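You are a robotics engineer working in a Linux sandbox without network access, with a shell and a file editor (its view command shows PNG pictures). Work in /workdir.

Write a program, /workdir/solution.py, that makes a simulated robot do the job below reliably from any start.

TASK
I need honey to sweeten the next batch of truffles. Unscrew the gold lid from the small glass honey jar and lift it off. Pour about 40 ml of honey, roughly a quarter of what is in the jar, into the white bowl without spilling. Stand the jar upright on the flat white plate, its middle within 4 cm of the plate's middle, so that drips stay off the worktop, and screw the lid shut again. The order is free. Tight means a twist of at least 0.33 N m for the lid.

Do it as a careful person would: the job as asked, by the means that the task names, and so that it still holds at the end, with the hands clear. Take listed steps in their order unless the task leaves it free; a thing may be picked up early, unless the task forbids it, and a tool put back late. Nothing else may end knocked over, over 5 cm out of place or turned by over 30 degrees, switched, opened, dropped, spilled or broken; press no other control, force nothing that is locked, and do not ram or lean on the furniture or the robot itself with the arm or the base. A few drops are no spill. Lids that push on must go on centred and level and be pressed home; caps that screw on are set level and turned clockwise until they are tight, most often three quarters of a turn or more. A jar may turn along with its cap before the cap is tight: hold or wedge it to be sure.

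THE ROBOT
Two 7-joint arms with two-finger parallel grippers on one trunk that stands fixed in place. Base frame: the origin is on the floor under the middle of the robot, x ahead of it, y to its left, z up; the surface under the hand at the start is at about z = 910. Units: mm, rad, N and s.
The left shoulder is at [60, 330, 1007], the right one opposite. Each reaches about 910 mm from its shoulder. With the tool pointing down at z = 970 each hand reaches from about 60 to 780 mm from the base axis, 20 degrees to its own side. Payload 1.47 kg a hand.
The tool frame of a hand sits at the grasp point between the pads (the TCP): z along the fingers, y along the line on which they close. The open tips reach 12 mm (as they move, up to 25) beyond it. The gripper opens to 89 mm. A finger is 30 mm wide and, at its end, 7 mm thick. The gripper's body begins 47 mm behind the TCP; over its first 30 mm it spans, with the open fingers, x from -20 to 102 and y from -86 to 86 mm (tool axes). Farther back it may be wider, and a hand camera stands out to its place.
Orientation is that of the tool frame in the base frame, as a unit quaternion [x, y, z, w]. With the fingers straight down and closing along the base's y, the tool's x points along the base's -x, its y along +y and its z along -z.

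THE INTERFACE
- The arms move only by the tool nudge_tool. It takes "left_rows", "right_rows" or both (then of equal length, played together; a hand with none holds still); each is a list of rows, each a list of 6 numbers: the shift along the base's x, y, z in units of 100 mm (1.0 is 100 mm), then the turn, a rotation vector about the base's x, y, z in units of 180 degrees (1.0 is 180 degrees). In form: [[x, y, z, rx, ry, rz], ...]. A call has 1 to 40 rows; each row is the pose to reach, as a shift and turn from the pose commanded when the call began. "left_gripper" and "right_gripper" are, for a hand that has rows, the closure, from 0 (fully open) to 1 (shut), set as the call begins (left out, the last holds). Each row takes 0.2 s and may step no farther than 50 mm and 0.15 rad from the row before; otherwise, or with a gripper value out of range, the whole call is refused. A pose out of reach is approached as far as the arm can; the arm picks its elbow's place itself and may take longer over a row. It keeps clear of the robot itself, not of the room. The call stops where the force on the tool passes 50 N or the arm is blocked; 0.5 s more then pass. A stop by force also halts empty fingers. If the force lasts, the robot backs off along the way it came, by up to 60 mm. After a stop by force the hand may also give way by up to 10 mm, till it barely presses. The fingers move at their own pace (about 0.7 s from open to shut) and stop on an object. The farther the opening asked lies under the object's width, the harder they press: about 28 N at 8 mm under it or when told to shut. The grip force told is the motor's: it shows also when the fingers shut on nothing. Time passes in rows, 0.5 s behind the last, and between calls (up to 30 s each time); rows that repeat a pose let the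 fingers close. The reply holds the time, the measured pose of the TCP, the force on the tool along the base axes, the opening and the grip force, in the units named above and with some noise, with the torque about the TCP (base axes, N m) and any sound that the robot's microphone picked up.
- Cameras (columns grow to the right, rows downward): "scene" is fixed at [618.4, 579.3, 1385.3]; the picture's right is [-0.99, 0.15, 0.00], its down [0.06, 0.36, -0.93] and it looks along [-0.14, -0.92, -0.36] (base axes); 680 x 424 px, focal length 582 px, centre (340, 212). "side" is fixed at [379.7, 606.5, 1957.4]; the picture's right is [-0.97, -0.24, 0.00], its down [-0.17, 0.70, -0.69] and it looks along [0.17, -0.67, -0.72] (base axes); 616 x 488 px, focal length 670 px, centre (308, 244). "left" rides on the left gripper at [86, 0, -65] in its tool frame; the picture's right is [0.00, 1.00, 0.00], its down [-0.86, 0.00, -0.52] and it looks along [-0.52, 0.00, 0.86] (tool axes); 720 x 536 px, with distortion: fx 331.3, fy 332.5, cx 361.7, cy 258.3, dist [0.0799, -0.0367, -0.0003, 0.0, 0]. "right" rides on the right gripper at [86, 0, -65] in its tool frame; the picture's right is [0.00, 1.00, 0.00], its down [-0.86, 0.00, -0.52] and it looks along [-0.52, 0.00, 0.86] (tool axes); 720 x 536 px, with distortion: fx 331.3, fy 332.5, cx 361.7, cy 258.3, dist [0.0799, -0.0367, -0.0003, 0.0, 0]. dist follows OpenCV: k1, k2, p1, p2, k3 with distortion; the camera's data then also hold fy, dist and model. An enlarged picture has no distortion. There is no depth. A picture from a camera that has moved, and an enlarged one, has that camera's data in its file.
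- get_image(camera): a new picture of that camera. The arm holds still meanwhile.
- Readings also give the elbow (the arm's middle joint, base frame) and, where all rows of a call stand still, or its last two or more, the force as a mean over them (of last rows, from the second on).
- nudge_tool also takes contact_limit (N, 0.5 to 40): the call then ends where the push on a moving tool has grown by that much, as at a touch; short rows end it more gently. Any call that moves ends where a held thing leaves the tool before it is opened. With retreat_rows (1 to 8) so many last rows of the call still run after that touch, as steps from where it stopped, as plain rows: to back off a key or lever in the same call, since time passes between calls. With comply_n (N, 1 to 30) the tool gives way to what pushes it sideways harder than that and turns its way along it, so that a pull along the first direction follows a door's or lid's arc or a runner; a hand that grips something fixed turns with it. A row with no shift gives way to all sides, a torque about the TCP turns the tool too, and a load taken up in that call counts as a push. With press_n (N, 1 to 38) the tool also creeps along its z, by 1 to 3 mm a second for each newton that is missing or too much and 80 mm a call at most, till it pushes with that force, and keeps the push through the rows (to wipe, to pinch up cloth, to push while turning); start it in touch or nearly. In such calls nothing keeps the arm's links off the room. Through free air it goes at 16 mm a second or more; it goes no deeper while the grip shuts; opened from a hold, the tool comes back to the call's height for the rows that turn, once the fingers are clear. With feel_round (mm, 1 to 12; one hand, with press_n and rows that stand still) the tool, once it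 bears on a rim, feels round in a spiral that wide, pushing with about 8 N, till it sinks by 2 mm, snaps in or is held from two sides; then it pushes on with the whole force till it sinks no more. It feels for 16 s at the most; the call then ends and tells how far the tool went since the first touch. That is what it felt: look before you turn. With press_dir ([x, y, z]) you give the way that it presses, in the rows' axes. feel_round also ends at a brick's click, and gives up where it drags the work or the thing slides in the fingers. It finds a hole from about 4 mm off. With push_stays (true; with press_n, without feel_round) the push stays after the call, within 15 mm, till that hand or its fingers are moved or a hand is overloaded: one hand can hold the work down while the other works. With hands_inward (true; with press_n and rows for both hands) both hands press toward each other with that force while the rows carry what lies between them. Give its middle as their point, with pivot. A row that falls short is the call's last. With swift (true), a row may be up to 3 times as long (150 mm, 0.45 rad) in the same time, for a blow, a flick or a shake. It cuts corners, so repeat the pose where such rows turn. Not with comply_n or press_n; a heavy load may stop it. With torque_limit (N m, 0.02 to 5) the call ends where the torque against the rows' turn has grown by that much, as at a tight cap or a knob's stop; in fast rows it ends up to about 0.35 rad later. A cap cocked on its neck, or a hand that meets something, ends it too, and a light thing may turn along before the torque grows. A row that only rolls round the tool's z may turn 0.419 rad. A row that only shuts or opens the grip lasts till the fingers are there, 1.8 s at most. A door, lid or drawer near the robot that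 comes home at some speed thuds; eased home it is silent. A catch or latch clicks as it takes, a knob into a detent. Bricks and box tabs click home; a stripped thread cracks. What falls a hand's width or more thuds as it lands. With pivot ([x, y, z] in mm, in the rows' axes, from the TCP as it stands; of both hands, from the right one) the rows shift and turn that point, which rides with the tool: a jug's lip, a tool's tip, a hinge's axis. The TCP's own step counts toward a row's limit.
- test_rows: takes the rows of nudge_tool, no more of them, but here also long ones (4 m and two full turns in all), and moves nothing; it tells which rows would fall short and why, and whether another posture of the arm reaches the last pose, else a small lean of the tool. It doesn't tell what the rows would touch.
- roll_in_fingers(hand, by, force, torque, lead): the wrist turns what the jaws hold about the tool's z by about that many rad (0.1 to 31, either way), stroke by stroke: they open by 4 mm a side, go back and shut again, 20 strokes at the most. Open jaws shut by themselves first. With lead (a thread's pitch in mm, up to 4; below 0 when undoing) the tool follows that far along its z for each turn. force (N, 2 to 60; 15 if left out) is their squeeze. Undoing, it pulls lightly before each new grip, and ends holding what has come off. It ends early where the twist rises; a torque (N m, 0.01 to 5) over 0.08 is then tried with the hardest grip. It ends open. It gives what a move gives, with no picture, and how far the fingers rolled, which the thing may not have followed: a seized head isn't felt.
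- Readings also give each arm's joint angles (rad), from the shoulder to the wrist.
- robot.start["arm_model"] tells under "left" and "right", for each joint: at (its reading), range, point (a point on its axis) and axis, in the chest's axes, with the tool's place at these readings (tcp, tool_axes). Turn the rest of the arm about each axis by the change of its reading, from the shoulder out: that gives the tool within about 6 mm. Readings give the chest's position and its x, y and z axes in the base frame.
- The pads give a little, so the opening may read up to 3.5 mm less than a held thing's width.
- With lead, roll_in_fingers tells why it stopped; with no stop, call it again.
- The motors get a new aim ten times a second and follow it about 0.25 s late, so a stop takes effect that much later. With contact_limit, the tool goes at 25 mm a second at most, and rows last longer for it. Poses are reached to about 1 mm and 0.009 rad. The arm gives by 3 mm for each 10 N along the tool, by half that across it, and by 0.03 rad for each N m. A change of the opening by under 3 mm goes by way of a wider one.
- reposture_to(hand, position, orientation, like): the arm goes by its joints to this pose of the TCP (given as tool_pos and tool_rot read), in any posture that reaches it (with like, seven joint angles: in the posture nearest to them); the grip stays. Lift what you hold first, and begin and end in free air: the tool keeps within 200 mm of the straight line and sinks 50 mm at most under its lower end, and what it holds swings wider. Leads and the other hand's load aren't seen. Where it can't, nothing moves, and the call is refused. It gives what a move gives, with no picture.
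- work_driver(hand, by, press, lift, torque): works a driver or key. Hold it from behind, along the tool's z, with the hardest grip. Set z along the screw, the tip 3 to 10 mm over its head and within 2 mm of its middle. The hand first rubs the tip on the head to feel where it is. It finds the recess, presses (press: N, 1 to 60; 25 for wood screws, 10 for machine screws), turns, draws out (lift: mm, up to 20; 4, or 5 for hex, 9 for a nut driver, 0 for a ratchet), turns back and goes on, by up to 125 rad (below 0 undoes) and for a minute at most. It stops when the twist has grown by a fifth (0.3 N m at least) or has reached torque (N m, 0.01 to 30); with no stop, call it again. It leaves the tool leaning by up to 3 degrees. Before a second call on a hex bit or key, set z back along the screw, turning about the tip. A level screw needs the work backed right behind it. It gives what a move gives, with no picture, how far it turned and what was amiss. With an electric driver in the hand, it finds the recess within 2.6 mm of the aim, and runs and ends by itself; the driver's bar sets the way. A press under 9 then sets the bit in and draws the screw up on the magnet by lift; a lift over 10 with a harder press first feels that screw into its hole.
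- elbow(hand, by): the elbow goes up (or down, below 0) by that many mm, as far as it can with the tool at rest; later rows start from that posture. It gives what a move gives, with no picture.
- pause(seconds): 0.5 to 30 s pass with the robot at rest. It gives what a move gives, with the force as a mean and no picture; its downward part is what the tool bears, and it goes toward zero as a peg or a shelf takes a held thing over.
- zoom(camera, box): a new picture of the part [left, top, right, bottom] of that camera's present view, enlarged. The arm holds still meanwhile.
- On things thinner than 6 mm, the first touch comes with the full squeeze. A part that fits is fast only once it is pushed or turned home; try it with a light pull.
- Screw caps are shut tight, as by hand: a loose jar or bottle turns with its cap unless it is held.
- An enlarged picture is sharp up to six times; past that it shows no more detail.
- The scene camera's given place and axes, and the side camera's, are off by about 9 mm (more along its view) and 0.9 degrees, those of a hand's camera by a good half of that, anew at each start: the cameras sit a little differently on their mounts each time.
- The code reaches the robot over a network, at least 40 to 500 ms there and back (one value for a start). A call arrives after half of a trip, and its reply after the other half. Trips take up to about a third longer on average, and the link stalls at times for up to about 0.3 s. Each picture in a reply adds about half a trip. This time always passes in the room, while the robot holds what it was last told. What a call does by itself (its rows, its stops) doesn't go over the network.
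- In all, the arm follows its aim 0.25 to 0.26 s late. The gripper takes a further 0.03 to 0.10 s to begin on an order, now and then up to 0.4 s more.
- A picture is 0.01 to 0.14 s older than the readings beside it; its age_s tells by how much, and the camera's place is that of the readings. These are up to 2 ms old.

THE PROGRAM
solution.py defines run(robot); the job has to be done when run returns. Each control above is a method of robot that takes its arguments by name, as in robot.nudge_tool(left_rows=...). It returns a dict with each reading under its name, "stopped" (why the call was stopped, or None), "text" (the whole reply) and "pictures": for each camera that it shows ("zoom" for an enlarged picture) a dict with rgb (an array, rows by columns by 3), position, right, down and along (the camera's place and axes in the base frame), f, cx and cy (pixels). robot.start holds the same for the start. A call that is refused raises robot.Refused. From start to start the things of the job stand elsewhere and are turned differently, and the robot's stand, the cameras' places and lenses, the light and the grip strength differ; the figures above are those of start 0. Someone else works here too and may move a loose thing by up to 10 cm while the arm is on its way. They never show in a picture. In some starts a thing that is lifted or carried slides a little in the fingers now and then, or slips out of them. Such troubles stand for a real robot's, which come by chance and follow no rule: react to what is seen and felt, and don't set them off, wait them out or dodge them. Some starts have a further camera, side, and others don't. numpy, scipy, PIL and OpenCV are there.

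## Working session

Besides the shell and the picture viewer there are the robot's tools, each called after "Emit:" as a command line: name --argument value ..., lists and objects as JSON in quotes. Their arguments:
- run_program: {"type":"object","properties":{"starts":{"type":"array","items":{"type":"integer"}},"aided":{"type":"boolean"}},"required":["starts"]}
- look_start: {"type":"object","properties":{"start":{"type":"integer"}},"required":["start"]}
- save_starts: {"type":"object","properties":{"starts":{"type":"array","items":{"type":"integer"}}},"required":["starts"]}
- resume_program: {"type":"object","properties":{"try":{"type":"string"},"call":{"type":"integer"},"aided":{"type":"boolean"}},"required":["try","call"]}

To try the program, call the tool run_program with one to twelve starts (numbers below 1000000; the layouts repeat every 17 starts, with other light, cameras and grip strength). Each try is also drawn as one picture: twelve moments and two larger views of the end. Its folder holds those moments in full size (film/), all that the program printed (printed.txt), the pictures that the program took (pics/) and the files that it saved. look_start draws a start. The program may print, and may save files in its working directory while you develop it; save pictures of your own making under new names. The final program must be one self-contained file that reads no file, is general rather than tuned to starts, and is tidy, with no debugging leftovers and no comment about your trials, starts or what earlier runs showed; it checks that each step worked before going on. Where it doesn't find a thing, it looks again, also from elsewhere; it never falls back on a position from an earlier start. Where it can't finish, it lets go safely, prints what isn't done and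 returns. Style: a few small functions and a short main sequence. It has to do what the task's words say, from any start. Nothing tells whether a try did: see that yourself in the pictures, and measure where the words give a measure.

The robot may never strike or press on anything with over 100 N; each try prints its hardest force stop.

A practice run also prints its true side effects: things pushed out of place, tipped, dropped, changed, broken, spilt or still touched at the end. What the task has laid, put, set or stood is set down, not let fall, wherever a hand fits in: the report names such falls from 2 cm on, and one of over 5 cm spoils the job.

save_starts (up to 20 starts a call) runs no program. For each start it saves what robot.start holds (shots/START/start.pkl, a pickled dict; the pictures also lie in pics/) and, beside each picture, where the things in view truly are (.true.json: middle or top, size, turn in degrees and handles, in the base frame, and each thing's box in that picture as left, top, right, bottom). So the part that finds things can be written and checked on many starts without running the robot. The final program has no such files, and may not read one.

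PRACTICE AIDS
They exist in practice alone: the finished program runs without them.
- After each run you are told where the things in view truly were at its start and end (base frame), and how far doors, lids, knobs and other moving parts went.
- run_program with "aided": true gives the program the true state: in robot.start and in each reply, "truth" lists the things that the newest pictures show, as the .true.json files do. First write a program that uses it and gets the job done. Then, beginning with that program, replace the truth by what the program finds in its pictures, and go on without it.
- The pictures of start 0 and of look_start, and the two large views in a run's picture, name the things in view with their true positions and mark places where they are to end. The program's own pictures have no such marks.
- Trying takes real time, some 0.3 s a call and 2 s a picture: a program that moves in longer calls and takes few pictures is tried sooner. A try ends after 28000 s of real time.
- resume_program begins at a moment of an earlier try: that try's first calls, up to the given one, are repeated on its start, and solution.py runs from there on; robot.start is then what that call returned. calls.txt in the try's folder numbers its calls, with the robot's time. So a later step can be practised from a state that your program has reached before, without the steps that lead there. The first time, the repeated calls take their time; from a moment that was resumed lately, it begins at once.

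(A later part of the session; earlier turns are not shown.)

Emit:
run_program --starts '[2,7,12,15]' --aided true

```text
start 2: the program ran to its end; ended at 184 s after 91 calls; force stops 0; side effects: none; picture: runs/016_start2/film.png
truly, at the start (base frame, mm): honey jar middle [402.0, -87.0, 958.0], turned -39.0 degrees; cereal bowl middle [399.0, 53.0, 944.0], turned 91.0 degrees; side plate top [723.0, -168.0, 916.0], turned -70.0 degrees; lid middle [402.0, -87.0, 1002.0], turned -39.0 degrees; spark button middle [435.0, 299.0, 920.0], slid to -0.0 (shut 0.0, open 3.0); small burner cap middle [565.0, 294.0, 938.0], turned -90.0 degrees; front right hob knob middle [437.0, 363.0, 927.0], turned to 0.0 degrees (shut 0.0, open 160.0); back right hob knob middle [437.0, 419.0, 927.0], turned to 0.0 degrees (shut 0.0, open 160.0); pan support middle [665.0, 302.0, 934.0], turned -90.0 degrees
truly, at the end (base frame, mm): honey jar middle [723.0, -174.0, 964.0], turned -63.0 degrees; cereal bowl middle [399.0, 53.0, 944.0], turned 91.0 degrees; side plate top [723.0, -168.0, 916.0], turned -70.0 degrees; lid middle [723.0, -174.0, 1009.0], turned -102.0 degrees; side plate middle [723.0, -168.0, 920.0], turned -70.0 degrees; small burner cap middle [565.0, 294.0, 938.0], turned -90.0 degrees; spark button middle [435.0, 299.0, 920.0], slid to -0.0 (shut 0.0, open 3.0); pan support middle [665.0, 302.0, 934.0], turned -90.0 degrees; front right hob knob middle [437.0, 363.0, 927.0], turned to 0.0 degrees (shut 0.0, open 160.0); bunch of spotted bananas middle [823.0, -489.0, 1072.0], turned -108.0 degrees; large burner cap middle [765.0, 294.0, 938.0], turned -90.0 degrees; back right hob knob middle [437.0, 419.0, 927.0], turned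 to 0.0 degrees (shut 0.0, open 160.0); wire banana stand middle [834.0, -503.0, 1070.0], turned -108.0 degrees; wire masher middle [875.0, -378.0, 1328.0], turned -90.0 degrees; orange middle [688.0, 477.0, 1004.0], turned -44.0 degrees; back left hob knob middle [437.0, 475.0, 927.0], turned to 0.0 degrees (shut 0.0, open 160.0)
truly, parts that move: spark button slides from 0 (shut) to 3 (open) mm: -0 at the start, -0 to -0 on the way, -0 at the end; front right hob knob turns from 0 (shut) to 160 (open) degrees: 0 at the start, 0 to 0 on the way, 0 at the end; back right hob knob turns from 0 (shut) to 160 (open) degrees: 0 at the start, 0 to 0 on the way, 0 at the end; back left hob knob turns from 0 (shut) to 160 (open) degrees: 0 at the start, 0 to 0 on the way, 0 at the end; oven timer dial turns from 0 (shut) to 270 (open) degrees: 0 at the start, 0 to 0 on the way, 0 at the end
lid [ 402.4  -86.1 1009. ] shift [ 4.2  1.5 -6.5] 0
carried [ 469.3  -67.2 1170. ]
shut rel holder [-1.5  1.  55.9]
undone 61.3 it has come off its thread and is still held -6.109 [ 1.   0.3 68.6]
in hand [ 0.8  1.1 -4.4]
bowl [398.9  55.4 981.8]
bowl [398.9  55.2 981.8]
in hand [ 0.3  0.1 -5. ]
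seated [ 0.6 -0.4 70.9]
done up 164.8 the twist at the wrist rose to the torque asked for 9.931 [-1.2  1.2 68.3]
rel holder [-1.   1.  55.7]
plate None
plate [ 724.8 -166.3  932.4]
[ 725.  -166.   933.4] [ 725.1 -172.4 1011.6]

start 7: the program ran to its end; ended at 205 s after 91 calls; force stops 0; side effects: none; picture: runs/016_start7/film.png
truly, at the start (base frame, mm): honey jar middle [335.0, -434.0, 958.0], turned -105.0 degrees; cereal bowl middle [626.0, -335.0, 944.0], turned -116.0 degrees; side plate top [440.0, -592.0, 916.0], turned -90.0 degrees; lid middle [335.0, -434.0, 1002.0], turned -105.0 degrees; spark button middle [385.0, 199.0, 920.0], slid to -0.0 (shut 0.0, open 3.0); side plate middle [440.0, -592.0, 920.0], turned -90.0 degrees; small burner cap middle [515.0, 194.0, 938.0], turned -90.0 degrees; front right hob knob middle [387.0, 263.0, 927.0], turned to 0.0 degrees (shut 0.0, open 160.0); food processor dial middle [48.0, -629.0, 981.0], turned to 0.0 degrees (shut 0.0, open 60.0); back right hob knob middle [387.0, 319.0, 927.0], turned to 0.0 degrees (shut 0.0, open 160.0)
truly, at the end (base frame, mm): honey jar middle [448.0, -581.0, 964.0], turned -121.0 degrees; cereal bowl middle [626.0, -335.0, 944.0], turned -116.0 degrees; side plate top [440.0, -592.0, 916.0], turned -90.0 degrees; lid middle [448.0, -581.0, 1009.0], turned 20.0 degrees; side plate middle [440.0, -592.0, 920.0], turned -90.0 degrees; small burner cap middle [515.0, 194.0, 938.0], turned -90.0 degrees; pan support middle [615.0, 202.0, 934.0], turned -90.0 degrees; orange middle [680.0, 318.0, 1007.0], turned 30.0 degrees; spark button middle [385.0, 199.0, 920.0], slid to -0.0 (shut 0.0, open 3.0); front right hob knob middle [387.0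, 263.0, 927.0], turned to 0.0 degrees (shut 0.0, open 160.0); orange middle [638.0, 377.0, 1004.0], turned -44.0 degrees; large burner cap middle [715.0, 194.0, 938.0], turned -90.0 degrees; green apple middle [691.0, 396.0, 1050.0], turned -65.0 degrees; back right hob knob middle [387.0, 319.0, 927.0], turned to 0.0 degrees (shut 0.0, open 160.0); bunch of spotted bananas middle [773.0, -589.0, 1072.0], turned -108.0 degrees; butternut squash middle [787.0, 349.0, 1067.0], turned -26.0 degrees
truly, parts that move: spark button slides from 0 (shut) to 3 (open) mm: -0 at the start, -0 to -0 on the way, -0 at the end; front right hob knob turns from 0 (shut) to 160 (open) degrees: 0 at the start, 0 to 0 on the way, 0 at the end; food processor dial turns from 0 (shut) to 60 (open) degrees: 0 at the start, 0 to 0 on the way, 0 at the end; back right hob knob turns from 0 (shut) to 160 (open) degrees: 0 at the start, 0 to 0 on the way, 0 at the end; back left hob knob turns from 0 (shut) to 160 (open) degrees: 0 at the start, 0 to 0 on the way, 0 at the end; oven timer dial turns from 0 (shut) to 270 (open) degrees: 0 at the start, 0 to 0 on the way, 0 at the end
lid [ 335.9 -433.6 1009. ] shift [ 8.  -7.4 -5. ] 0
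carried [ 470.1  -70.4 1171.2]
shut rel holder [ 0.7 -0.8 57. ]
undone 69.5 it has come off its thread and is still held -6.109 [ 0.9 -2.2 68.4]
in hand [ 1.8  0.3 -3.4]
bowl [ 628.  -334.7  981.4]
bowl None
in hand [-0.4  0.7 -3.8]
seated [-0.3 -0.6 70.6]
done up 179.9 the twist at the wrist rose to the torque asked for 6.789 [ 0.2 -0.4 70.6]
rel holder [ 0.7  0.9 56.3]
plate [ 441.9 -592.8  934.2]
plate [ 442.  -592.3  933.4]
[ 442.1 -592.5  933.5] [ 448.1 -580.  1013.5]

start 12: the program ran to its end; ended at 165 s after 91 calls; force stops 0; side effects: none; picture: runs/016_start12/film.png
truly, at the start (base frame, mm): honey jar middle [447.0, -173.0, 958.0], turned 10.0 degrees; cereal bowl middle [754.0, -77.0, 944.0], turned -14.0 degrees; side plate top [469.0, -379.0, 916.0], turned -81.0 degrees; lid middle [447.0, -173.0, 1002.0], turned 10.0 degrees; side plate middle [469.0, -379.0, 920.0], turned -81.0 degrees; food processor dial middle [98.0, -529.0, 981.0], turned to 0.0 degrees (shut 0.0, open 60.0)
truly, at the end (base frame, mm): honey jar middle [468.0, -384.0, 964.0], turned -23.0 degrees; cereal bowl middle [754.0, -77.0, 944.0], turned -14.0 degrees; side plate top [469.0, -379.0, 916.0], turned -81.0 degrees; lid middle [468.0, -384.0, 1009.0], turned -115.0 degrees; side plate middle [469.0, -379.0, 920.0], turned -81.0 degrees; small burner cap middle [565.0, 294.0, 938.0], turned -90.0 degrees; spark button middle [435.0, 299.0, 920.0], slid to -0.0 (shut 0.0, open 3.0); pan support middle [665.0, 302.0, 934.0], turned -90.0 degrees; front right hob knob middle [437.0, 363.0, 927.0], turned to 0.0 degrees (shut 0.0, open 160.0); large burner cap middle [765.0, 294.0, 938.0], turned -90.0 degrees; bunch of spotted bananas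 middle [823.0, -489.0, 1072.0], turned -108.0 degrees; wire banana stand middle [834.0, -503.0, 1070.0], turned -108.0 degrees; food processor dial middle [98.0, -529.0, 981.0], turned to 0.0 degrees (shut 0.0, open 60.0); butternut squash middle [837.0, 449.0, 1067.0], turned -26.0 degrees
truly, parts that move: food processor dial turns from 0 (shut) to 60 (open) degrees: 0 at the start, 0 to 0 on the way, 0 at the end; spark button slides from 0 (shut) to 3 (open) mm: -0 at the start, -0 to -0 on the way, -0 at the end; front right hob knob turns from 0 (shut) to 160 (open) degrees: 0 at the start, 0 to 0 on the way, 0 at the end; back right hob knob turns from 0 (shut) to 160 (open) degrees: 0 at the start, 0 to 0 on the way, 0 at the end; back left hob knob turns from 0 (shut) to 160 (open) degrees: 0 at the start, 0 to 0 on the way, 0 at the end
lid [ 447.1 -172.2 1009. ] shift [ 0.5  6.7 -0.4] 0
carried [ 471.9  -66.7 1169.1]
shut rel holder [ 1.3 -0.3 56.5]
undone 60.0 it has come off its thread and is still held -6.109 [ 0.5 -0.8 67.6]
in hand [ 0.2  1.4 -3.9]
bowl [752.5 -76.4 980. ]
bowl None
in hand [-0.   0.3 -3.6]
seated [ 0.8 -1.  62.5]
done up 144.6 the twist at the wrist rose to the torque asked for 4.555 [ 0.4 -0.9 59.8]
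rel holder [ 0.3 -0.1 55.3]
plate None
plate None
[ 469.9 -377.6  934.2] [ 467.6 -383.1 1014.4]

start 15: the program ran to its end; ended at 185 s after 92 calls; force stops 0; side effects: none; picture: runs/016_start15/film.png
truly, at the start (base frame, mm): honey jar middle [725.0, -85.0, 958.0], turned 54.0 degrees; cereal bowl middle [477.0, -50.0, 944.0], turned 132.0 degrees; side plate top [583.0, -388.0, 916.0], turned 11.0 degrees; spark button middle [485.0, 299.0, 920.0], slid to -0.0 (shut 0.0, open 3.0)
truly, at the end (base frame, mm): honey jar middle [576.0, -389.0, 964.0], turned 28.0 degrees; cereal bowl middle [477.0, -50.0, 944.0], turned 132.0 degrees; side plate top [583.0, -388.0, 916.0], turned 11.0 degrees; lid middle [576.0, -389.0, 1009.0], turned -13.0 degrees; side plate middle [583.0, -388.0, 920.0], turned 11.0 degrees; bunch of spotted bananas middle [873.0, -489.0, 1072.0], turned -108.0 degrees; pan support middle [715.0, 302.0, 934.0], turned -90.0 degrees; wire banana stand middle [884.0, -503.0, 1070.0], turned -108.0 degrees; wire masher middle [925.0, -378.0, 1328.0], turned -90.0 degrees
truly, parts that move: spark button slides from 0 (shut) to 3 (open) mm: -0 at the start, -0 to -0 on the way, -0 at the end; front right hob knob turns from 0 (shut) to 160 (open) degrees: 0 at the start, 0 to 0 on the way, 0 at the end; back right hob knob turns from 0 (shut) to 160 (open) degrees: 0 at the start, 0 to 0 on the way, 0 at the end; back left hob knob turns from 0 (shut) to 160 (open) degrees: 0 at the start, 0 to 0 on the way, 0 at the end; food processor dial turns from 0 (shut) to 60 (open) degrees: 0 at the start, 0 to 0 on the way, 0 at the end; oven timer dial turns from 0 (shut) to 270 (open) degrees: 0 at the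 start, 0 to 0 on the way, 0 at the end
lid [ 725.1  -86.1 1009. ] shift [-3.9  0.2 -1.5] 0
carried [ 468.9  -73.3 1168.8]
shut rel holder [-1.1 -4.8 56.5]
undone 62.0 it has come off its thread and is still held -6.109 [ 0.8 -2.3 69. ]
in hand [ 0.7 -0.7 -4.2]
bowl [475.8 -51.  980.6]
bowl [475.7 -51.3 980.7]
in hand [-0.9 -2.  -3.7]
seated [ 0.6 -1.2 72.3]
done up 166.5 the twist at the wrist rose to the torque asked for 9.931 [ 0.5 -3.7 70.8]
rel holder [ 1.1 -4.1 57.4]
plate None
plate None
[ 584.4 -388.8  932.6] [ 572.1 -390.6 1006. ]
```

```bash
cd /workdir; ls runs/016_start2 | tr '\n' ' '; echo; grep -E "get_image|# tilt" runs/016_start2/log.txt | cut -c1-230
```

```text
calls.txt film film.png log.txt pics printed.txt solution.py v004.pkl v004.png v006.pkl v006.png v008.pkl v008.png v010.pkl v010.png v013.pkl v013.png v017.pkl v017.png v019.pkl v019.png v023.pkl v023.png v024.pkl v024.png v028.pkl v028.png v031.pkl v031.png v034.pkl v034.png v036.pkl v036.png v038.pkl v038.png v041.pkl v041.png v044.pkl v044.png v045.pkl v045.png v048.pkl v048.png v049.pkl v049.png v052.pkl v052.png v053.pkl v053.png v056.pkl v056.png v057.pkl v057.png v060.pkl v060.png v061.pkl v061.png v066.pkl v066.png v067.pkl v067.png v069.pkl v069.png v071.pkl v071.png v077.pkl v077.png v085.pkl v085.png v087.pkl v087.png v091.pkl v091.png 
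[4] tNone get_image {'camera': 'right'} honey jar [402.0, -87.0, 958.0] tilt 0 yaw -39.0; cereal bowl [399.0, 53.0, 944.0] tilt 0 yaw 91.0; lid [402.0, -87.0, 1002.0] tilt 0 yaw -39.0;
[6] tNone get_image {'camera': 'right'} honey jar [402.0, -87.0, 958.0] tilt 0 yaw -39.0; cereal bowl [399.0, 53.0, 944.0] tilt 0 yaw 91.0; lid [402.0, -87.0, 1002.0] tilt 0 yaw -39.0;
[8] tNone get_image {'camera': 'right'} honey jar [402.0, -87.0, 958.0] tilt 0 yaw -39.0; cereal bowl [399.0, 53.0, 944.0] tilt 0 yaw 91.0; lid [402.0, -87.0, 1002.0] tilt 0 yaw -39.0;
[10] tNone get_image {'camera': 'right'} honey jar [402.0, -87.0, 958.0] tilt 0 yaw -39.0; cereal bowl [399.0, 53.0, 944.0] tilt 0 yaw 91.0; lid [402.0, -87.0, 1002.0] tilt 0 yaw -39.0;
[13] tNone get_image {'camera': 'right'} honey jar [402.0, -87.0, 958.0] tilt 0 yaw -39.0; cereal bowl [399.0, 53.0, 944.0] tilt 0 yaw 91.0; lid [402.0, -87.0, 1002.0] tilt 0 yaw -39.0;
[17] tNone get_image {'camera': 'right'} honey jar [470.0, -68.0, 1120.0] tilt 1 yaw -60.0; cereal bowl [399.0, 53.0, 944.0] tilt 0 yaw 91.0; lid [470.0, -68.0, 1164.0] tilt 1 yaw -60.0;
[19] tNone get_image {'camera': 'left'} honey jar [470.0, -69.0, 1120.0] tilt 1 yaw -60.0; cereal bowl [399.0, 53.0, 944.0] tilt 0 yaw 91.0; lid [470.0, -68.0, 1165.0] tilt 1 yaw -60.0;
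[23] tNone get_image {'camera': 'left'} honey jar [472.0, -69.0, 1119.0] tilt 1 yaw -60.0; cereal bowl [399.0, 53.0, 944.0] tilt 0 yaw 91.0; lid [472.0, -69.0, 1164.0] tilt 1 yaw -60.0;
[24] tNone get_image {'camera': 'right'} honey jar [472.0, -69.0, 1120.0] tilt 1 yaw -60.0; cereal bowl [399.0, 53.0, 944.0] tilt 0 yaw 91.0; lid [472.0, -69.0, 1164.0] tilt 1 yaw -60.0;
[28] tNone get_image {'camera': 'right'} honey jar [472.0, -69.0, 1120.0] tilt 1 yaw -60.0; cereal bowl [399.0, 53.0, 944.0] tilt 0 yaw 91.0; lid [472.0, -69.0, 1164.0] tilt 1 yaw -60.0;
[31] tNone get_image {'camera': 'right'} honey jar [472.0, -69.0, 1120.0] tilt 1 yaw -60.0; cereal bowl [399.0, 53.0, 944.0] tilt 0 yaw 91.0; lid [473.0, -69.0, 1214.0] tilt 0 yaw -71.0;
[34] tNone get_image {'camera': 'right'} honey jar [520.0, 150.0, 1121.0] tilt 1 yaw -60.0; cereal bowl [399.0, 53.0, 944.0] tilt 0 yaw 91.0; lid [386.0, -115.0, 1115.0] tilt 42 yaw -174.0;
[36] tNone get_image {'camera': 'right'} honey jar [520.0, 150.0, 1121.0] tilt 1 yaw -60.0; cereal bowl [399.0, 53.0, 944.0] tilt 0 yaw 91.0; lid [384.0, -111.0, 1115.0] tilt 42 yaw -174.0;
[38] tNone get_image {'camera': 'left'} honey jar [373.0, 54.0, 1118.0] tilt 1 yaw -73.0; cereal bowl [399.0, 53.0, 944.0] tilt 0 yaw 91.0; lid [384.0, -111.0, 1115.0] tilt 42 yaw -174.0;
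[41] tNone get_image {'camera': 'right'} honey jar [345.0, 54.0, 1087.0] tilt 55 yaw -80.0; cereal bowl [399.0, 53.0, 944.0] tilt 0 yaw 91.0; lid [384.0, -111.0, 1115.0] tilt 42 yaw -174.0;
   # tilt 65.75807675240785
[44] tNone get_image {'camera': 'right'} honey jar [344.0, 54.0, 1083.0] tilt 66 yaw -82.0; cereal bowl [399.0, 53.0, 944.0] tilt 0 yaw 91.0; lid [384.0, -111.0, 1115.0] tilt 42 yaw -174.0;
[45] tNone get_image {'camera': 'left'} honey jar [344.0, 54.0, 1083.0] tilt 66 yaw -82.0; cereal bowl [399.0, 53.0, 944.0] tilt 0 yaw 91.0; lid [384.0, -111.0, 1115.0] tilt 42 yaw -174.0;
   # tilt 68.06442820479293
[48] tNone get_image {'camera': 'right'} honey jar [345.0, 54.0, 1081.0] tilt 68 yaw -82.0; cereal bowl [399.0, 53.0, 944.0] tilt 0 yaw 91.0; lid [384.0, -111.0, 1115.0] tilt 42 yaw -174.0;
[49] tNone get_image {'camera': 'left'} honey jar [345.0, 54.0, 1081.0] tilt 68 yaw -82.0; cereal bowl [399.0, 53.0, 944.0] tilt 0 yaw 91.0; lid [384.0, -111.0, 1115.0] tilt 42 yaw -174.0;
   # tilt 70.04943707763209
[52] tNone get_image {'camera': 'right'} honey jar [346.0, 55.0, 1082.0] tilt 70 yaw -83.0; cereal bowl [399.0, 53.0, 944.0] tilt 0 yaw 91.0; lid [384.0, -111.0, 1115.0] tilt 42 yaw -174.0;
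[53] tNone get_image {'camera': 'left'} honey jar [346.0, 55.0, 1082.0] tilt 70 yaw -83.0; cereal bowl [399.0, 53.0, 944.0] tilt 0 yaw 91.0; lid [384.0, -111.0, 1115.0] tilt 42 yaw -174.0;
   # tilt 72.26259573691156
[56] tNone get_image {'camera': 'right'} honey jar [345.0, 54.0, 1082.0] tilt 72 yaw -83.0; cereal bowl [399.0, 53.0, 944.0] tilt 0 yaw 91.0; lid [384.0, -111.0, 1115.0] tilt 42 yaw -174.0;
[57] tNone get_image {'camera': 'left'} honey jar [345.0, 54.0, 1082.0] tilt 72 yaw -83.0; cereal bowl [399.0, 53.0, 944.0] tilt 0 yaw 91.0; lid [384.0, -111.0, 1115.0] tilt 42 yaw -174.0;
   # tilt 73.81965000667121
[60] tNone get_image {'camera': 'right'} honey jar [346.0, 55.0, 1082.0] tilt 74 yaw -84.0; cereal bowl [399.0, 53.0, 944.0] tilt 0 yaw 91.0; lid [384.0, -111.0, 1115.0] tilt 42 yaw -174.0;
[61] tNone get_image {'camera': 'left'} honey jar [346.0, 55.0, 1082.0] tilt 74 yaw -84.0; cereal bowl [399.0, 53.0, 944.0] tilt 0 yaw 91.0; lid [384.0, -111.0, 1115.0] tilt 42 yaw -174.0;
[66] tNone get_image {'camera': 'right'} honey jar [521.0, 147.0, 1118.0] tilt 0 yaw -60.0; cereal bowl [399.0, 53.0, 944.0] tilt 0 yaw 91.0; lid [384.0, -111.0, 1115.0] tilt 42 yaw -174.0;
[67] tNone get_image {'camera': 'left'} honey jar [521.0, 148.0, 1118.0] tilt 0 yaw -60.0; cereal bowl [399.0, 53.0, 944.0] tilt 0 yaw 91.0; lid [384.0, -111.0, 1115.0] tilt 42 yaw -174.0;
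[69] tNone get_image {'camera': 'right'} honey jar [521.0, 148.0, 1118.0] tilt 0 yaw -60.0; cereal bowl [399.0, 53.0, 944.0] tilt 0 yaw 91.0; lid [471.0, -70.0, 1209.0] tilt 0 yaw 119.0;
[71] tNone get_image {'camera': 'right'} honey jar [469.0, -68.0, 1121.0] tilt 0 yaw -60.0; cereal bowl [399.0, 53.0, 944.0] tilt 0 yaw 91.0; lid [470.0, -70.0, 1209.0] tilt 0 yaw 119.0;
[77] tNone get_image {'camera': 'right'} honey jar [469.0, -67.0, 1118.0] tilt 1 yaw -61.0; cereal bowl [399.0, 53.0, 944.0] tilt 0 yaw 91.0; lid [469.0, -66.0, 1163.0] tilt 1 yaw -100.0;
[85] tNone get_image {'camera': 'right'} honey jar [724.0, -170.0, 1058.0] tilt 1 yaw -62.0; cereal bowl [399.0, 53.0, 944.0] tilt 0 yaw 91.0; lid [723.0, -169.0, 1103.0] tilt 1 yaw -101.0;
[87] tNone get_image {'camera': 'right'} honey jar [722.0, -171.0, 984.0] tilt 1 yaw -62.0; cereal bowl [399.0, 53.0, 944.0] tilt 0 yaw 91.0; lid [722.0, -171.0, 1029.0] tilt 1 yaw -101.0;
[91] tNone get_image {'camera': 'right'} honey jar [723.0, -174.0, 964.0] tilt 0 yaw -63.0; cereal bowl [399.0, 53.0, 944.0] tilt 0 yaw 91.0; lid [723.0, -174.0, 1009.0] tilt 0 yaw -102.0;
```

```bash
cd /workdir; ls; ls runs | tail -30; cat dev/main.py
```

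```text
dev
pics
runs
shots
solution.py
start0
004_start0
005_start0
006_start0
007_start0
008_start0
009_start0
010_start0
011_start0
012_start0
013_start1
013_start11
013_start12
013_start15
013_start2
013_start3
013_start4
013_start5
013_start6
013_start7
013_start8
013_start9
014_start15
015_start15
015_start2
015_start7
015_start9
016_start12
016_start15
016_start2
016_start7
import cv2
import numpy as np
from scipy.ndimage import binary_fill_holes, map_coordinates
from scipy.optimize import least_squares
from scipy.spatial.transform import Rotation

CAPPER, HOLDER = "right", "left"
SHOULDER = {"left": np.array([60.0, 330.0]), "right": np.array([60.0, -330.0])}
CAMERA = np.array([86.0, 0.0, -65.0])
CLEAR_RAY = np.array([-0.26, 0.0, 0.966])
UP = np.array([0.0, 0.0, 1.0])
TABLE = 910.0

LID = dict(name="jar", colour="gold", top=99, profile=[(28.5, 0), (29.7, 2), (29.7, 14)])
BOWL = dict(name="bowl", colour="white", top=68, profile=[(75, 1), (71, 18), (61, 38), (48, 53)])
PLATE = dict(name="plate", colour="white", top=20, profile=[(99.5, 1)])

WORK = np.array([470.0, -70.0, 1171.0])
HOLD_DEPTH = 57.0
HOLDER_WAIT = np.array([520.0, 150.0, 1114.0])
SEARCH = [(560, -250), (560, -20), (500, -470), (720, -150), (400, -100), (380, -400), (680, 80)]

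ANGLES = np.linspace(0, 2 * np.pi, 72, endpoint=False)
NORMALS = np.c_[np.cos(ANGLES), np.sin(ANGLES)]
CIRCLE = np.array([[np.cos(a), np.sin(a), 0] for a in np.linspace(0, 2 * np.pi, 180, endpoint=False)])


class Failure(Exception):
    pass


def rolled(rot, degrees):
    return rot @ Rotation.from_euler("z", degrees, degrees=True).as_matrix()


def frame(azimuth, lean):
    return Rotation.from_euler("ZYX", [azimuth, -lean, 180], degrees=True).as_matrix()


def side_frame(azimuth):
    return rolled(frame(azimuth, 90), 180)


def bearing(hand, point):
    d = np.asarray(point)[:2] - SHOULDER[hand]
    return np.degrees(np.arctan2(d[1], d[0])), np.linalg.norm(d)


def project(view, points):
    d = np.asarray(points, float) - view["position"]
    depth = np.maximum(d @ view["along"], 1.0)
    x, y = d @ view["right"] / depth, d @ view["down"] / depth
    r2 = np.minimum(x * x + y * y, 2.2)
    k = 1 + view["dist"][0] * r2 + view["dist"][1] * r2 ** 2
    return np.stack([view["cx"] + view["f"] * x * k, view["cy"] + view["fy"] * y * k], -1)


def colour_maps(rgb):
    img = cv2.GaussianBlur(rgb.astype(np.float32), (0, 0), 0.7) + 1
    grey = img.mean(2)
    usable = (grey > np.median(grey)) & (img.max(2) < 250)
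    img /= np.median(img[usable] / grey[usable][:, None], axis=0)
    gold = (img[..., :2].min(2) - img[..., 2]) / (img.max(2) + 15)
    bridged = cv2.morphologyEx(gold, cv2.MORPH_CLOSE, cv2.getStructuringElement(cv2.MORPH_ELLIPSE, (15, 15)))
    gold = np.where(rgb.max(2) > 245, bridged, gold)
    gold = np.where(binary_fill_holes(gold > 0.25), np.maximum(gold, 0.3), gold).clip(0, 0.4)
    white = img.min(2) / 255
    return dict(white=white, is_white=np.clip(white * 5 - 1.8, 0, 1),
                gold=gold, is_gold=np.clip(gold * 10 - 2, 0, 1))


def make_view(picture, shift=0.0):
    view = {key: np.asarray(value) for key, value in picture.items()}
    return {**view, **colour_maps(view["rgb"]), "position": view["position"] + shift}


def sample(image, pixels, outside=np.nan):
    return map_coordinates(image, [pixels[..., 1], pixels[..., 0]], order=1, cval=outside)


def outline(view, profile, top, rot=np.eye(3)):
    points = np.vstack([CIRCLE * radius - UP * depth for radius, depth in profile])
    pixels = project(view, top + points @ rot.T)
    return pixels[np.argmax(pixels @ NORMALS.T, axis=0)]


def edges(image, pixels, reach):
    steps = np.arange(-reach - 1, reach + 1.1, 0.25)
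    values = sample(image, pixels[:, None] + steps[:, None] * NORMALS[:, None])
    drop = np.nan_to_num(values[:, :-8] - values[:, 8:])
    return pixels + steps[4:-4][drop.argmax(1), None] * NORMALS, drop.max(1) > 0.07


def fit_outline(image, model, guess, spread):
    params = guess = np.array(guess, float)
    for reach in (12, 6, 4):
        found, seen = edges(image, model(params), reach)
        if seen.sum() < 15:
            return params, 0.0
        fit = least_squares(
            lambda d: np.r_[((model(guess + d) - found) * NORMALS).sum(1)[seen], d / spread],
            params - guess, loss="cauchy", max_nfev=20)
        params = guess + fit.x
    return params, np.sum(np.abs(fit.fun[:seen.sum()]) < 1.2) / len(seen)


def candidates(view, thing, height, cell=3.0):
    xs, ys = np.arange(200, 950, cell), np.arange(-800, 350, cell)
    grid = np.stack(np.broadcast_arrays(xs[:, None], ys, height), -1)
    mask = sample(view["is_" + thing["colour"]], project(view, grid), 0.3)
    radius = thing["profile"][0][0] / cell
    size = int(radius) + 8
    gap = np.hypot(*np.mgrid[-size:size + 1, -size:size + 1]) - radius
    inner, outer = (gap > -7) & (gap < -1), (gap > 2) & (gap < 7)
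    score = cv2.filter2D(mask, -1, inner / inner.sum() - outer / outer.sum())
    for _ in range(3):
        i, j = np.unravel_index(score.argmax(), score.shape)
        yield grid[i, j], score[i, j]
        cv2.circle(score, (int(j), int(i)), int(radius), 0, -1)


def locate(view, thing, height=None, need=0.5):
    height = height or TABLE + thing["top"]
    best = None
    for guess, score in candidates(view, thing, height):
        top, match = fit_outline(view[thing["colour"]], lambda p: outline(view, thing["profile"], p),
                                 guess, [50, 50, 3])
        quality = score * match * np.exp(-((top[2] - height) / 30) ** 2)
        if quality > .15: log("cand", thing["name"], top, round(score, 2), round(match, 2), round(quality, 2))
        if quality > need:
            best, need = top, quality
    return best


class Rig:
    def __init__(self, robot):
        self.robot, self.state = robot, robot.start
        self.camera_shift = np.zeros(3)

    def do(self, control, **args):
        self.state = getattr(self.robot, control)(**args)
        return self.state

    def pose(self, hand):
        return (np.array(self.state[hand + "_tool_pos"]),
                Rotation.from_quat(self.state[hand + "_tool_rot"]).as_matrix())

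    def steer(self, hand, pos, rot=None, step=35, turn=0.14, **options):
        here, now = self.pose(hand)
        shift = pos - here
        twist = np.zeros(3) if rot is None else Rotation.from_matrix(rot @ now.T).as_rotvec()
        count = int(max(np.linalg.norm(shift) / step, np.linalg.norm(twist) / turn)) + 1
        rows = np.outer(np.arange(1, min(count, 40) + 1) / count, np.r_[shift / 100, twist / np.pi])
        return self.do("nudge_tool", **{hand + "_rows": rows.tolist()}, **options)["stopped"]

    def move(self, hand, pos, rot=None, **options):
        for _ in range(3):
            stopped = self.steer(hand, pos, rot, **options)
            if stopped:
                raise Failure(f"the {hand} hand was stopped: {stopped}")
            here, now = self.pose(hand)
            if np.linalg.norm(here - pos) < 4 and (rot is None or np.linalg.norm(now - rot) < 0.04):
                return
        raise Failure(f"the {hand} hand does not reach {np.round(pos)}")

    def reposture(self, hand, pos, rot, like):
        self.do("reposture_to", hand=hand, position=list(pos), like=like,
                orientation=list(Rotation.from_matrix(rot).as_quat()))

    def grip(self, hand, closure):
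        self.do("nudge_tool", **{hand + "_rows": [[0.0] * 6], hand + "_gripper": closure})
        return self.state[hand + "_width"]

    def look(self, hand=CAPPER):
        picture = self.robot.get_image(camera=hand)["pictures"][hand]
        return make_view(picture, self.pose(hand)[1] @ self.camera_shift * (hand == CAPPER))


def viewpoint(spot, rot, distance=340):
    return np.r_[spot[:2], TABLE + 15] - rot @ (distance * CLEAR_RAY + CAMERA)


def find(rig, thing, hint, frame_for):
    for spot in ([] if hint is None else [hint]) + SEARCH:
        rot = frame_for(spot)
        rig.steer(CAPPER, viewpoint(spot, rot), rot)
        top = locate(rig.look(), thing)
        if top is not None:
            return top
    raise Failure(f"the {thing['name']} was not found")


def first_sight(robot, thing):
    for hand in (CAPPER, HOLDER):
        top = locate(make_view(robot.start["pictures"][hand]), thing)
        if top is not None:
            return top


def survey_frame(spot):
    azimuth, distance = bearing(CAPPER, spot)
    return frame(azimuth, np.interp(distance, [300, 700], [0, 40]))


def watch_frame(spot):
    return frame(np.interp(spot[0], [400, 800], [85, 55]), 42)


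def lean_for(point, margin=0):
    return float(np.clip((bearing(CAPPER, point)[1] + margin - 580) / 5, 0, 40))


def grip_point(top, rot):
    lean = np.hypot(*rot[:2, 2])
    return top + UP * (8 * lean - 7) - 10 * rot[:, 2]


def aim_at_lid(rig, top):
    rot = frame(bearing(CAPPER, top)[0], lean_for(top))
    hover = grip_point(top, rot) - 70 * rot[:, 2]
    rows, seen = [], []
    for roll in (0, -65, 65):
        rig.move(CAPPER, hover, rolled(rot, roll), turn=0.14 if roll == 0 else 0.3)
        spot = locate(rig.look(), LID)
        if spot is None or np.linalg.norm(spot - top) > 30:
            if roll == 0:
                return None
            continue
        rows.append(np.c_[np.eye(3)[:, :2], -rig.pose(CAPPER)[1]])
        seen.append(spot - UP * (TABLE + LID["top"]))
    if len(rows) < 2:
        return None
    rows, seen = np.vstack(rows), np.hstack(seen)
    answer = np.linalg.lstsq(rows, seen, rcond=None)[0]
    log("aim", answer, rows @ answer - seen)
    if np.abs(rows @ answer - seen).max() > 4:
        return None
    rig.camera_shift += answer[2:]
    top = np.r_[answer[:2], TABLE + LID["top"]]
    rig.move(CAPPER, grip_point(top, rot) - 50 * rot[:, 2], rot)
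    return top


def pour_pose(bowl, tilt):
    azimuth, distance = bearing(HOLDER, bowl)
    rot = rolled(side_frame(azimuth - np.interp(distance, [350, 600, 880], [55, 40, 27])), -tilt)
    pos = bowl - rot @ [-54, 25, 0]
    pos[2] = np.interp(tilt, [0, 30, 60], [1114, 1105, 1080])
    return pos, rot


def log(*a):
    pass
```

```bash
cd /workdir; cat dev/dbg.py; cat dev/x2.py; cat dev/tl.py; cat dev/pos.py; cat dev/mont.py
```

```text
import pickle as _pk
np.set_printoptions(precision=1, suppress=True, linewidth=220)
_f = open('log.txt', 'w', buffering=1)
def log(*a): print('   #', *a, file=_f)
_n = [0]
class _Proxy:
    def __init__(s, robot): s._r = robot; s.start = robot.start; s.Refused = robot.Refused
    def __getattr__(s, control):
        def call(**args):
            o = getattr(s._r, control)(**args); _n[0] += 1
            a = {k: (len(v) if 'rows' in k else v) for k, v in args.items() if k not in ('position', 'orientation', 'like')}
            t = f"[{_n[0]}] t{o.get('t')} {control} {a}"
            if control in ('get_image', 'zoom'):
                p = list(o['pictures'].values())[0]
                cv2.imwrite(f'v{_n[0]:03d}.png', p['rgb'][..., ::-1])
                _pk.dump(({k: v for k, v in p.items() if k != 'rgb'}, {k: v for k, v in s._last.items() if k not in ('pictures', 'arm_model')}), open(f'v{_n[0]:03d}.pkl', 'wb'))
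                print(t, *[f"{x['name']} {x['centre']} tilt {x.get('tilt')} yaw {x.get('yaw')};" for x in o.get('truth', []) if x['name'] in ('lid', 'honey jar', 'cereal bowl') and 'centre' in x], file=_f); return o
            if 'left_tool_pos' not in o:
                print(t, o['text'], file=_f); return o
            s._last = o
            for h in ('left', 'right'):
                t += f"\n      {h[0].upper()} p{o[h+'_tool_pos']} F{o.get(h+'_mean force', o[h+'_ft_force'])} T{o[h+'_ft_torque']} w{o[h+'_width']} g{o[h+'_grasp_force']} q{np.round(o[h+'_joint angles'],1)}"
            extra = [l for l in o['text'].split('\n') if l and not l.startswith(('t:', 'left_', 'right_', 'chest', 'head')) and 'joints allow' not in l]
            print(t, *extra, sep='\n      ', file=_f)
            return o
        return call
_init = Rig.__init__
def _init2(self, robot):
    p = _Proxy(robot); p._last = robot.start; _init(self, p)
Rig.__init__ = _init2

def run(robot):
    rig = Rig(robot)
    top, bowl, plate = [first_sight(robot, t) for t in (LID, BOWL, PLATE)]
    side = side_frame(-75)
    rig.reposture(HOLDER, HOLDER_WAIT + [0, 0, 60], side, [.3, -.1, -.4, 2.3, 1.6, 1.4, .9])
    rig.reposture(CAPPER, np.array([430., -260, 1170]), frame(10, 25), [.1, -.5, .1, 2.1, 0, 1.2, 0])
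    for i in range(3):
        hint = find(rig, LID, top, survey_frame)
        top = aim_at_lid(rig, hint)
        if top is not None: break
        top = hint
    print('lid', top, 'shift', rig.camera_shift, i)
    lean = lean_for(top); rot = frame(bearing(CAPPER, top)[0], lean)
    if rig.steer(CAPPER, grip_point(top, rot), rot, step=6, contact_limit=10): return print('stopped in descent')
    locate(rig.look(), LID)
    rig.grip(CAPPER, 1)
    rig.move(CAPPER, grip_point(top, rot) + 95 * UP, step=20)
    rot = frame(15, lean)
    rig.move(CAPPER, grip_point(WORK, rot), rot)
    print('carried', locate(rig.look(), LID, WORK[2]))
    hold = WORK - UP * HOLD_DEPTH
    rig.move(HOLDER, hold - 80 * side[:, 2], side)
    rig.look(HOLDER)
    if rig.steer(HOLDER, hold, side, step=6, contact_limit=8): return print('holder stopped')
    rig.grip(HOLDER, 1)
    rig.grip(CAPPER, 0.12)
    rig.look(HOLDER)
    rot = frame(15, 0)
    shut = locate(rig.look(), LID, WORK[2]); hp = rig.pose(HOLDER)[0]
    print('shut rel holder', shut - hp)
    top = hp + UP * HOLD_DEPTH
    rig.move(CAPPER, grip_point(top, rot), rot)
    for i in range(2): rig.steer(CAPPER, grip_point(top, rot), rot)
    locate(rig.look(), LID, WORK[2])
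    o = rig.do('roll_in_fingers', hand=CAPPER, by=-9, force=28, torque=2, lead=-3)
    print('undone', o['t'], o['stopped'], o['fingers rolled'], rig.pose(CAPPER)[0] - rig.pose(HOLDER)[0])
    off, offrot = rig.pose(CAPPER); hp = rig.pose(HOLDER)[0]
    rig.move(CAPPER, off + 40 * UP, step=15)
    print('in hand', locate(rig.look(), LID, off[2] + 37) - rig.pose(CAPPER)[0])
    rig.move(HOLDER, HOLDER_WAIT, side)
    bowl = find(rig, BOWL, bowl, watch_frame)
    rot = watch_frame(bowl); rig.steer(CAPPER, viewpoint(bowl, rot), rot)
    bowl = locate(rig.look(), BOWL); print('bowl', bowl)
    rig.move(HOLDER, *pour_pose(bowl, 0), step=25)
    rig.look(HOLDER)
    rig.move(HOLDER, *pour_pose(bowl, 30), turn=.1)
    rig.move(HOLDER, *pour_pose(bowl, 55), turn=.1)
    print('bowl', locate(rig.look(), BOWL))
    for tilt in (66, 68, 70, 72, 74):
        rig.steer(HOLDER, *pour_pose(bowl, tilt), turn=.05)
        rig.do('pause', seconds=2.5)
        log('tilt', np.degrees(np.arccos(-rig.pose(HOLDER)[1][2, 0])))
        rig.look(); rig.look(HOLDER)
    rig.move(HOLDER, *pour_pose(bowl, 45), turn=.1)
    rig.do('pause', seconds=1)
    rig.move(HOLDER, *pour_pose(bowl, 0), turn=.12)
    rig.move(HOLDER, HOLDER_WAIT, side)
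    rig.look(); rig.look(HOLDER)
    rot = frame(15, 0)
    rig.move(CAPPER, grip_point(WORK, rot) + 45 * UP, rot)
    print('in hand', locate(rig.look(), LID, off[2] + 37) - rig.pose(CAPPER)[0])
    rig.move(HOLDER, hold, side, step=25)
    rig.look()
    seat = grip_point(rig.pose(HOLDER)[0] + UP * HOLD_DEPTH, rot)
    for i in range(3): rig.steer(CAPPER, seat + 20 * UP, rot, step=10)
    rig.steer(CAPPER, seat - 4 * UP, rot, step=3, contact_limit=4)
    print('seated', rig.pose(CAPPER)[0] - rig.pose(HOLDER)[0])
    for i in range(3):
        o = rig.do('roll_in_fingers', hand=CAPPER, by=12, force=28, torque=0.6, lead=3)
        print('done up', o['t'], o['stopped'], o['fingers rolled'], rig.pose(CAPPER)[0] - rig.pose(HOLDER)[0])
        top = locate(rig.look(), LID, WORK[2])
        if top is not None: print('rel holder', top - rig.pose(HOLDER)[0])
        if o['stopped']: break
    lean = lean_for(plate, 100); rot = frame(15, lean)
    top = rig.pose(HOLDER)[0] + UP * HOLD_DEPTH
    rig.grip(CAPPER, .12)
    rig.move(CAPPER, grip_point(top, rot), rot)
    rig.grip(CAPPER, 1); rig.grip(HOLDER, 0)
    rig.move(HOLDER, hold - 80 * side[:, 2], side)
    rig.move(HOLDER, HOLDER_WAIT + [0, 0, 60], side)
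    rot = frame(bearing(CAPPER, plate)[0], lean)
    rig.move(CAPPER, grip_point(np.r_[plate[:2], 1110], rot), rot)
    print('plate', locate(rig.look(), PLATE))
    rig.move(CAPPER, grip_point(np.r_[plate[:2], 1035], rot), rot, step=20)
    print('plate', locate(rig.look(), PLATE))
    rig.steer(CAPPER, grip_point(np.r_[plate[:2], 1005], rot), rot, step=3, contact_limit=4)
    rig.grip(CAPPER, 0)
    rig.move(CAPPER, rig.pose(CAPPER)[0] - 70 * rot[:, 2])
    v = rig.look(); print(locate(v, PLATE), locate(v, LID, 1015))
import sys,pickle,glob,json,os; sys.path.insert(0,'/workdir/dev')
import numpy as np, cv2
import main
from main import *
from pos import POS
np.set_printoptions(precision=1,suppress=True,linewidth=220)
def load(f,shift=None):
    f=f[:-4] if f[-4]=='.' else f
    p,st=pickle.load(open(f+'.pkl','rb')); p['rgb']=cv2.imread(f+'.png')[...,::-1]
    R=Rotation.from_quat(st['right_tool_rot']).as_matrix()
    return make_view(p,0.0 if shift is None else R@shift),st
def tile(v,curves,top,half=100,key='gold',size=380):
    u=project(v,top).round().astype(int); out=[]
    for im in (v['rgb'][...,::-1], np.repeat(np.clip(v[key]*(500 if key=='gold' else 255),0,255).astype(np.uint8)[...,None],3,2)):
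        im=np.pad(im,((300,300),(300,300),(0,0)))
        c=cv2.resize(im[u[1]-half+300:u[1]+half+300,u[0]-half+300:u[0]+half+300],(size,size),interpolation=cv2.INTER_CUBIC).copy()
        for cur in curves:
            for p in cur: cv2.circle(c,tuple(((p-u+half+.5)*size/(2*half)).round().astype(int)),1,(255,0,0),-1)
        out.append(c)
    return np.vstack(out)
POS=[[(549, -85), (729, -58), (621, -382)], [(466, -222), (694, -143), (576, -410)], [(402, -87), (399, 53), (723, -168)], [(544, -209), (738, 45), (564, -429)], [(660, -301), (516, -8), (440, -487)], [(458, -223), (617, -114), (540, -480)], [(532, -170), (552, 23), (612, -373)], [(335, -434), (626, -335), (440, -592)], [(678, -222), (669, -22), (444, -423)], [(703, -160), (524, -163), (495, -429)], [(622, -242), (480, -29), (588, -415)], [(730, -232), (594, -33), (540, -483)], [(447, -173), (754, -77), (469, -379)], [(647, -144), (486, 33), (536, -353)], [(443, -270), (578, -52), (540, -458)], [(725, -85), (477, -50), (583, -388)], [(690, -237), (682, -45), (445, -353)]]
import sys,cv2,numpy as np
def mont(files,out,cols,w=None):
    ims=[cv2.imread(f) for f in files]
    w=w or ims[0].shape[1]
    h=max(int(i.shape[0]*w/i.shape[1]) for i in ims)
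    T=[]
    for f,i in zip(files,ims):
        r=cv2.resize(i,(w,int(i.shape[0]*w/i.shape[1])),interpolation=cv2.INTER_AREA)
        t=np.zeros((h,w,3),np.uint8);t[:r.shape[0]]=r
        cv2.putText(t,f[-34:],(3,14),0,0.45,(0,255,0),1)
        T.append(t)
    while len(T)%cols:T.append(np.zeros((h,w,3),np.uint8))
    cv2.imwrite(out,np.vstack([np.hstack(T[i:i+cols]) for i in range(0,len(T),cols)]))
if __name__=='__main__':
    mont(sys.argv[4:],sys.argv[1],int(sys.argv[2]),int(sys.argv[3]))
```

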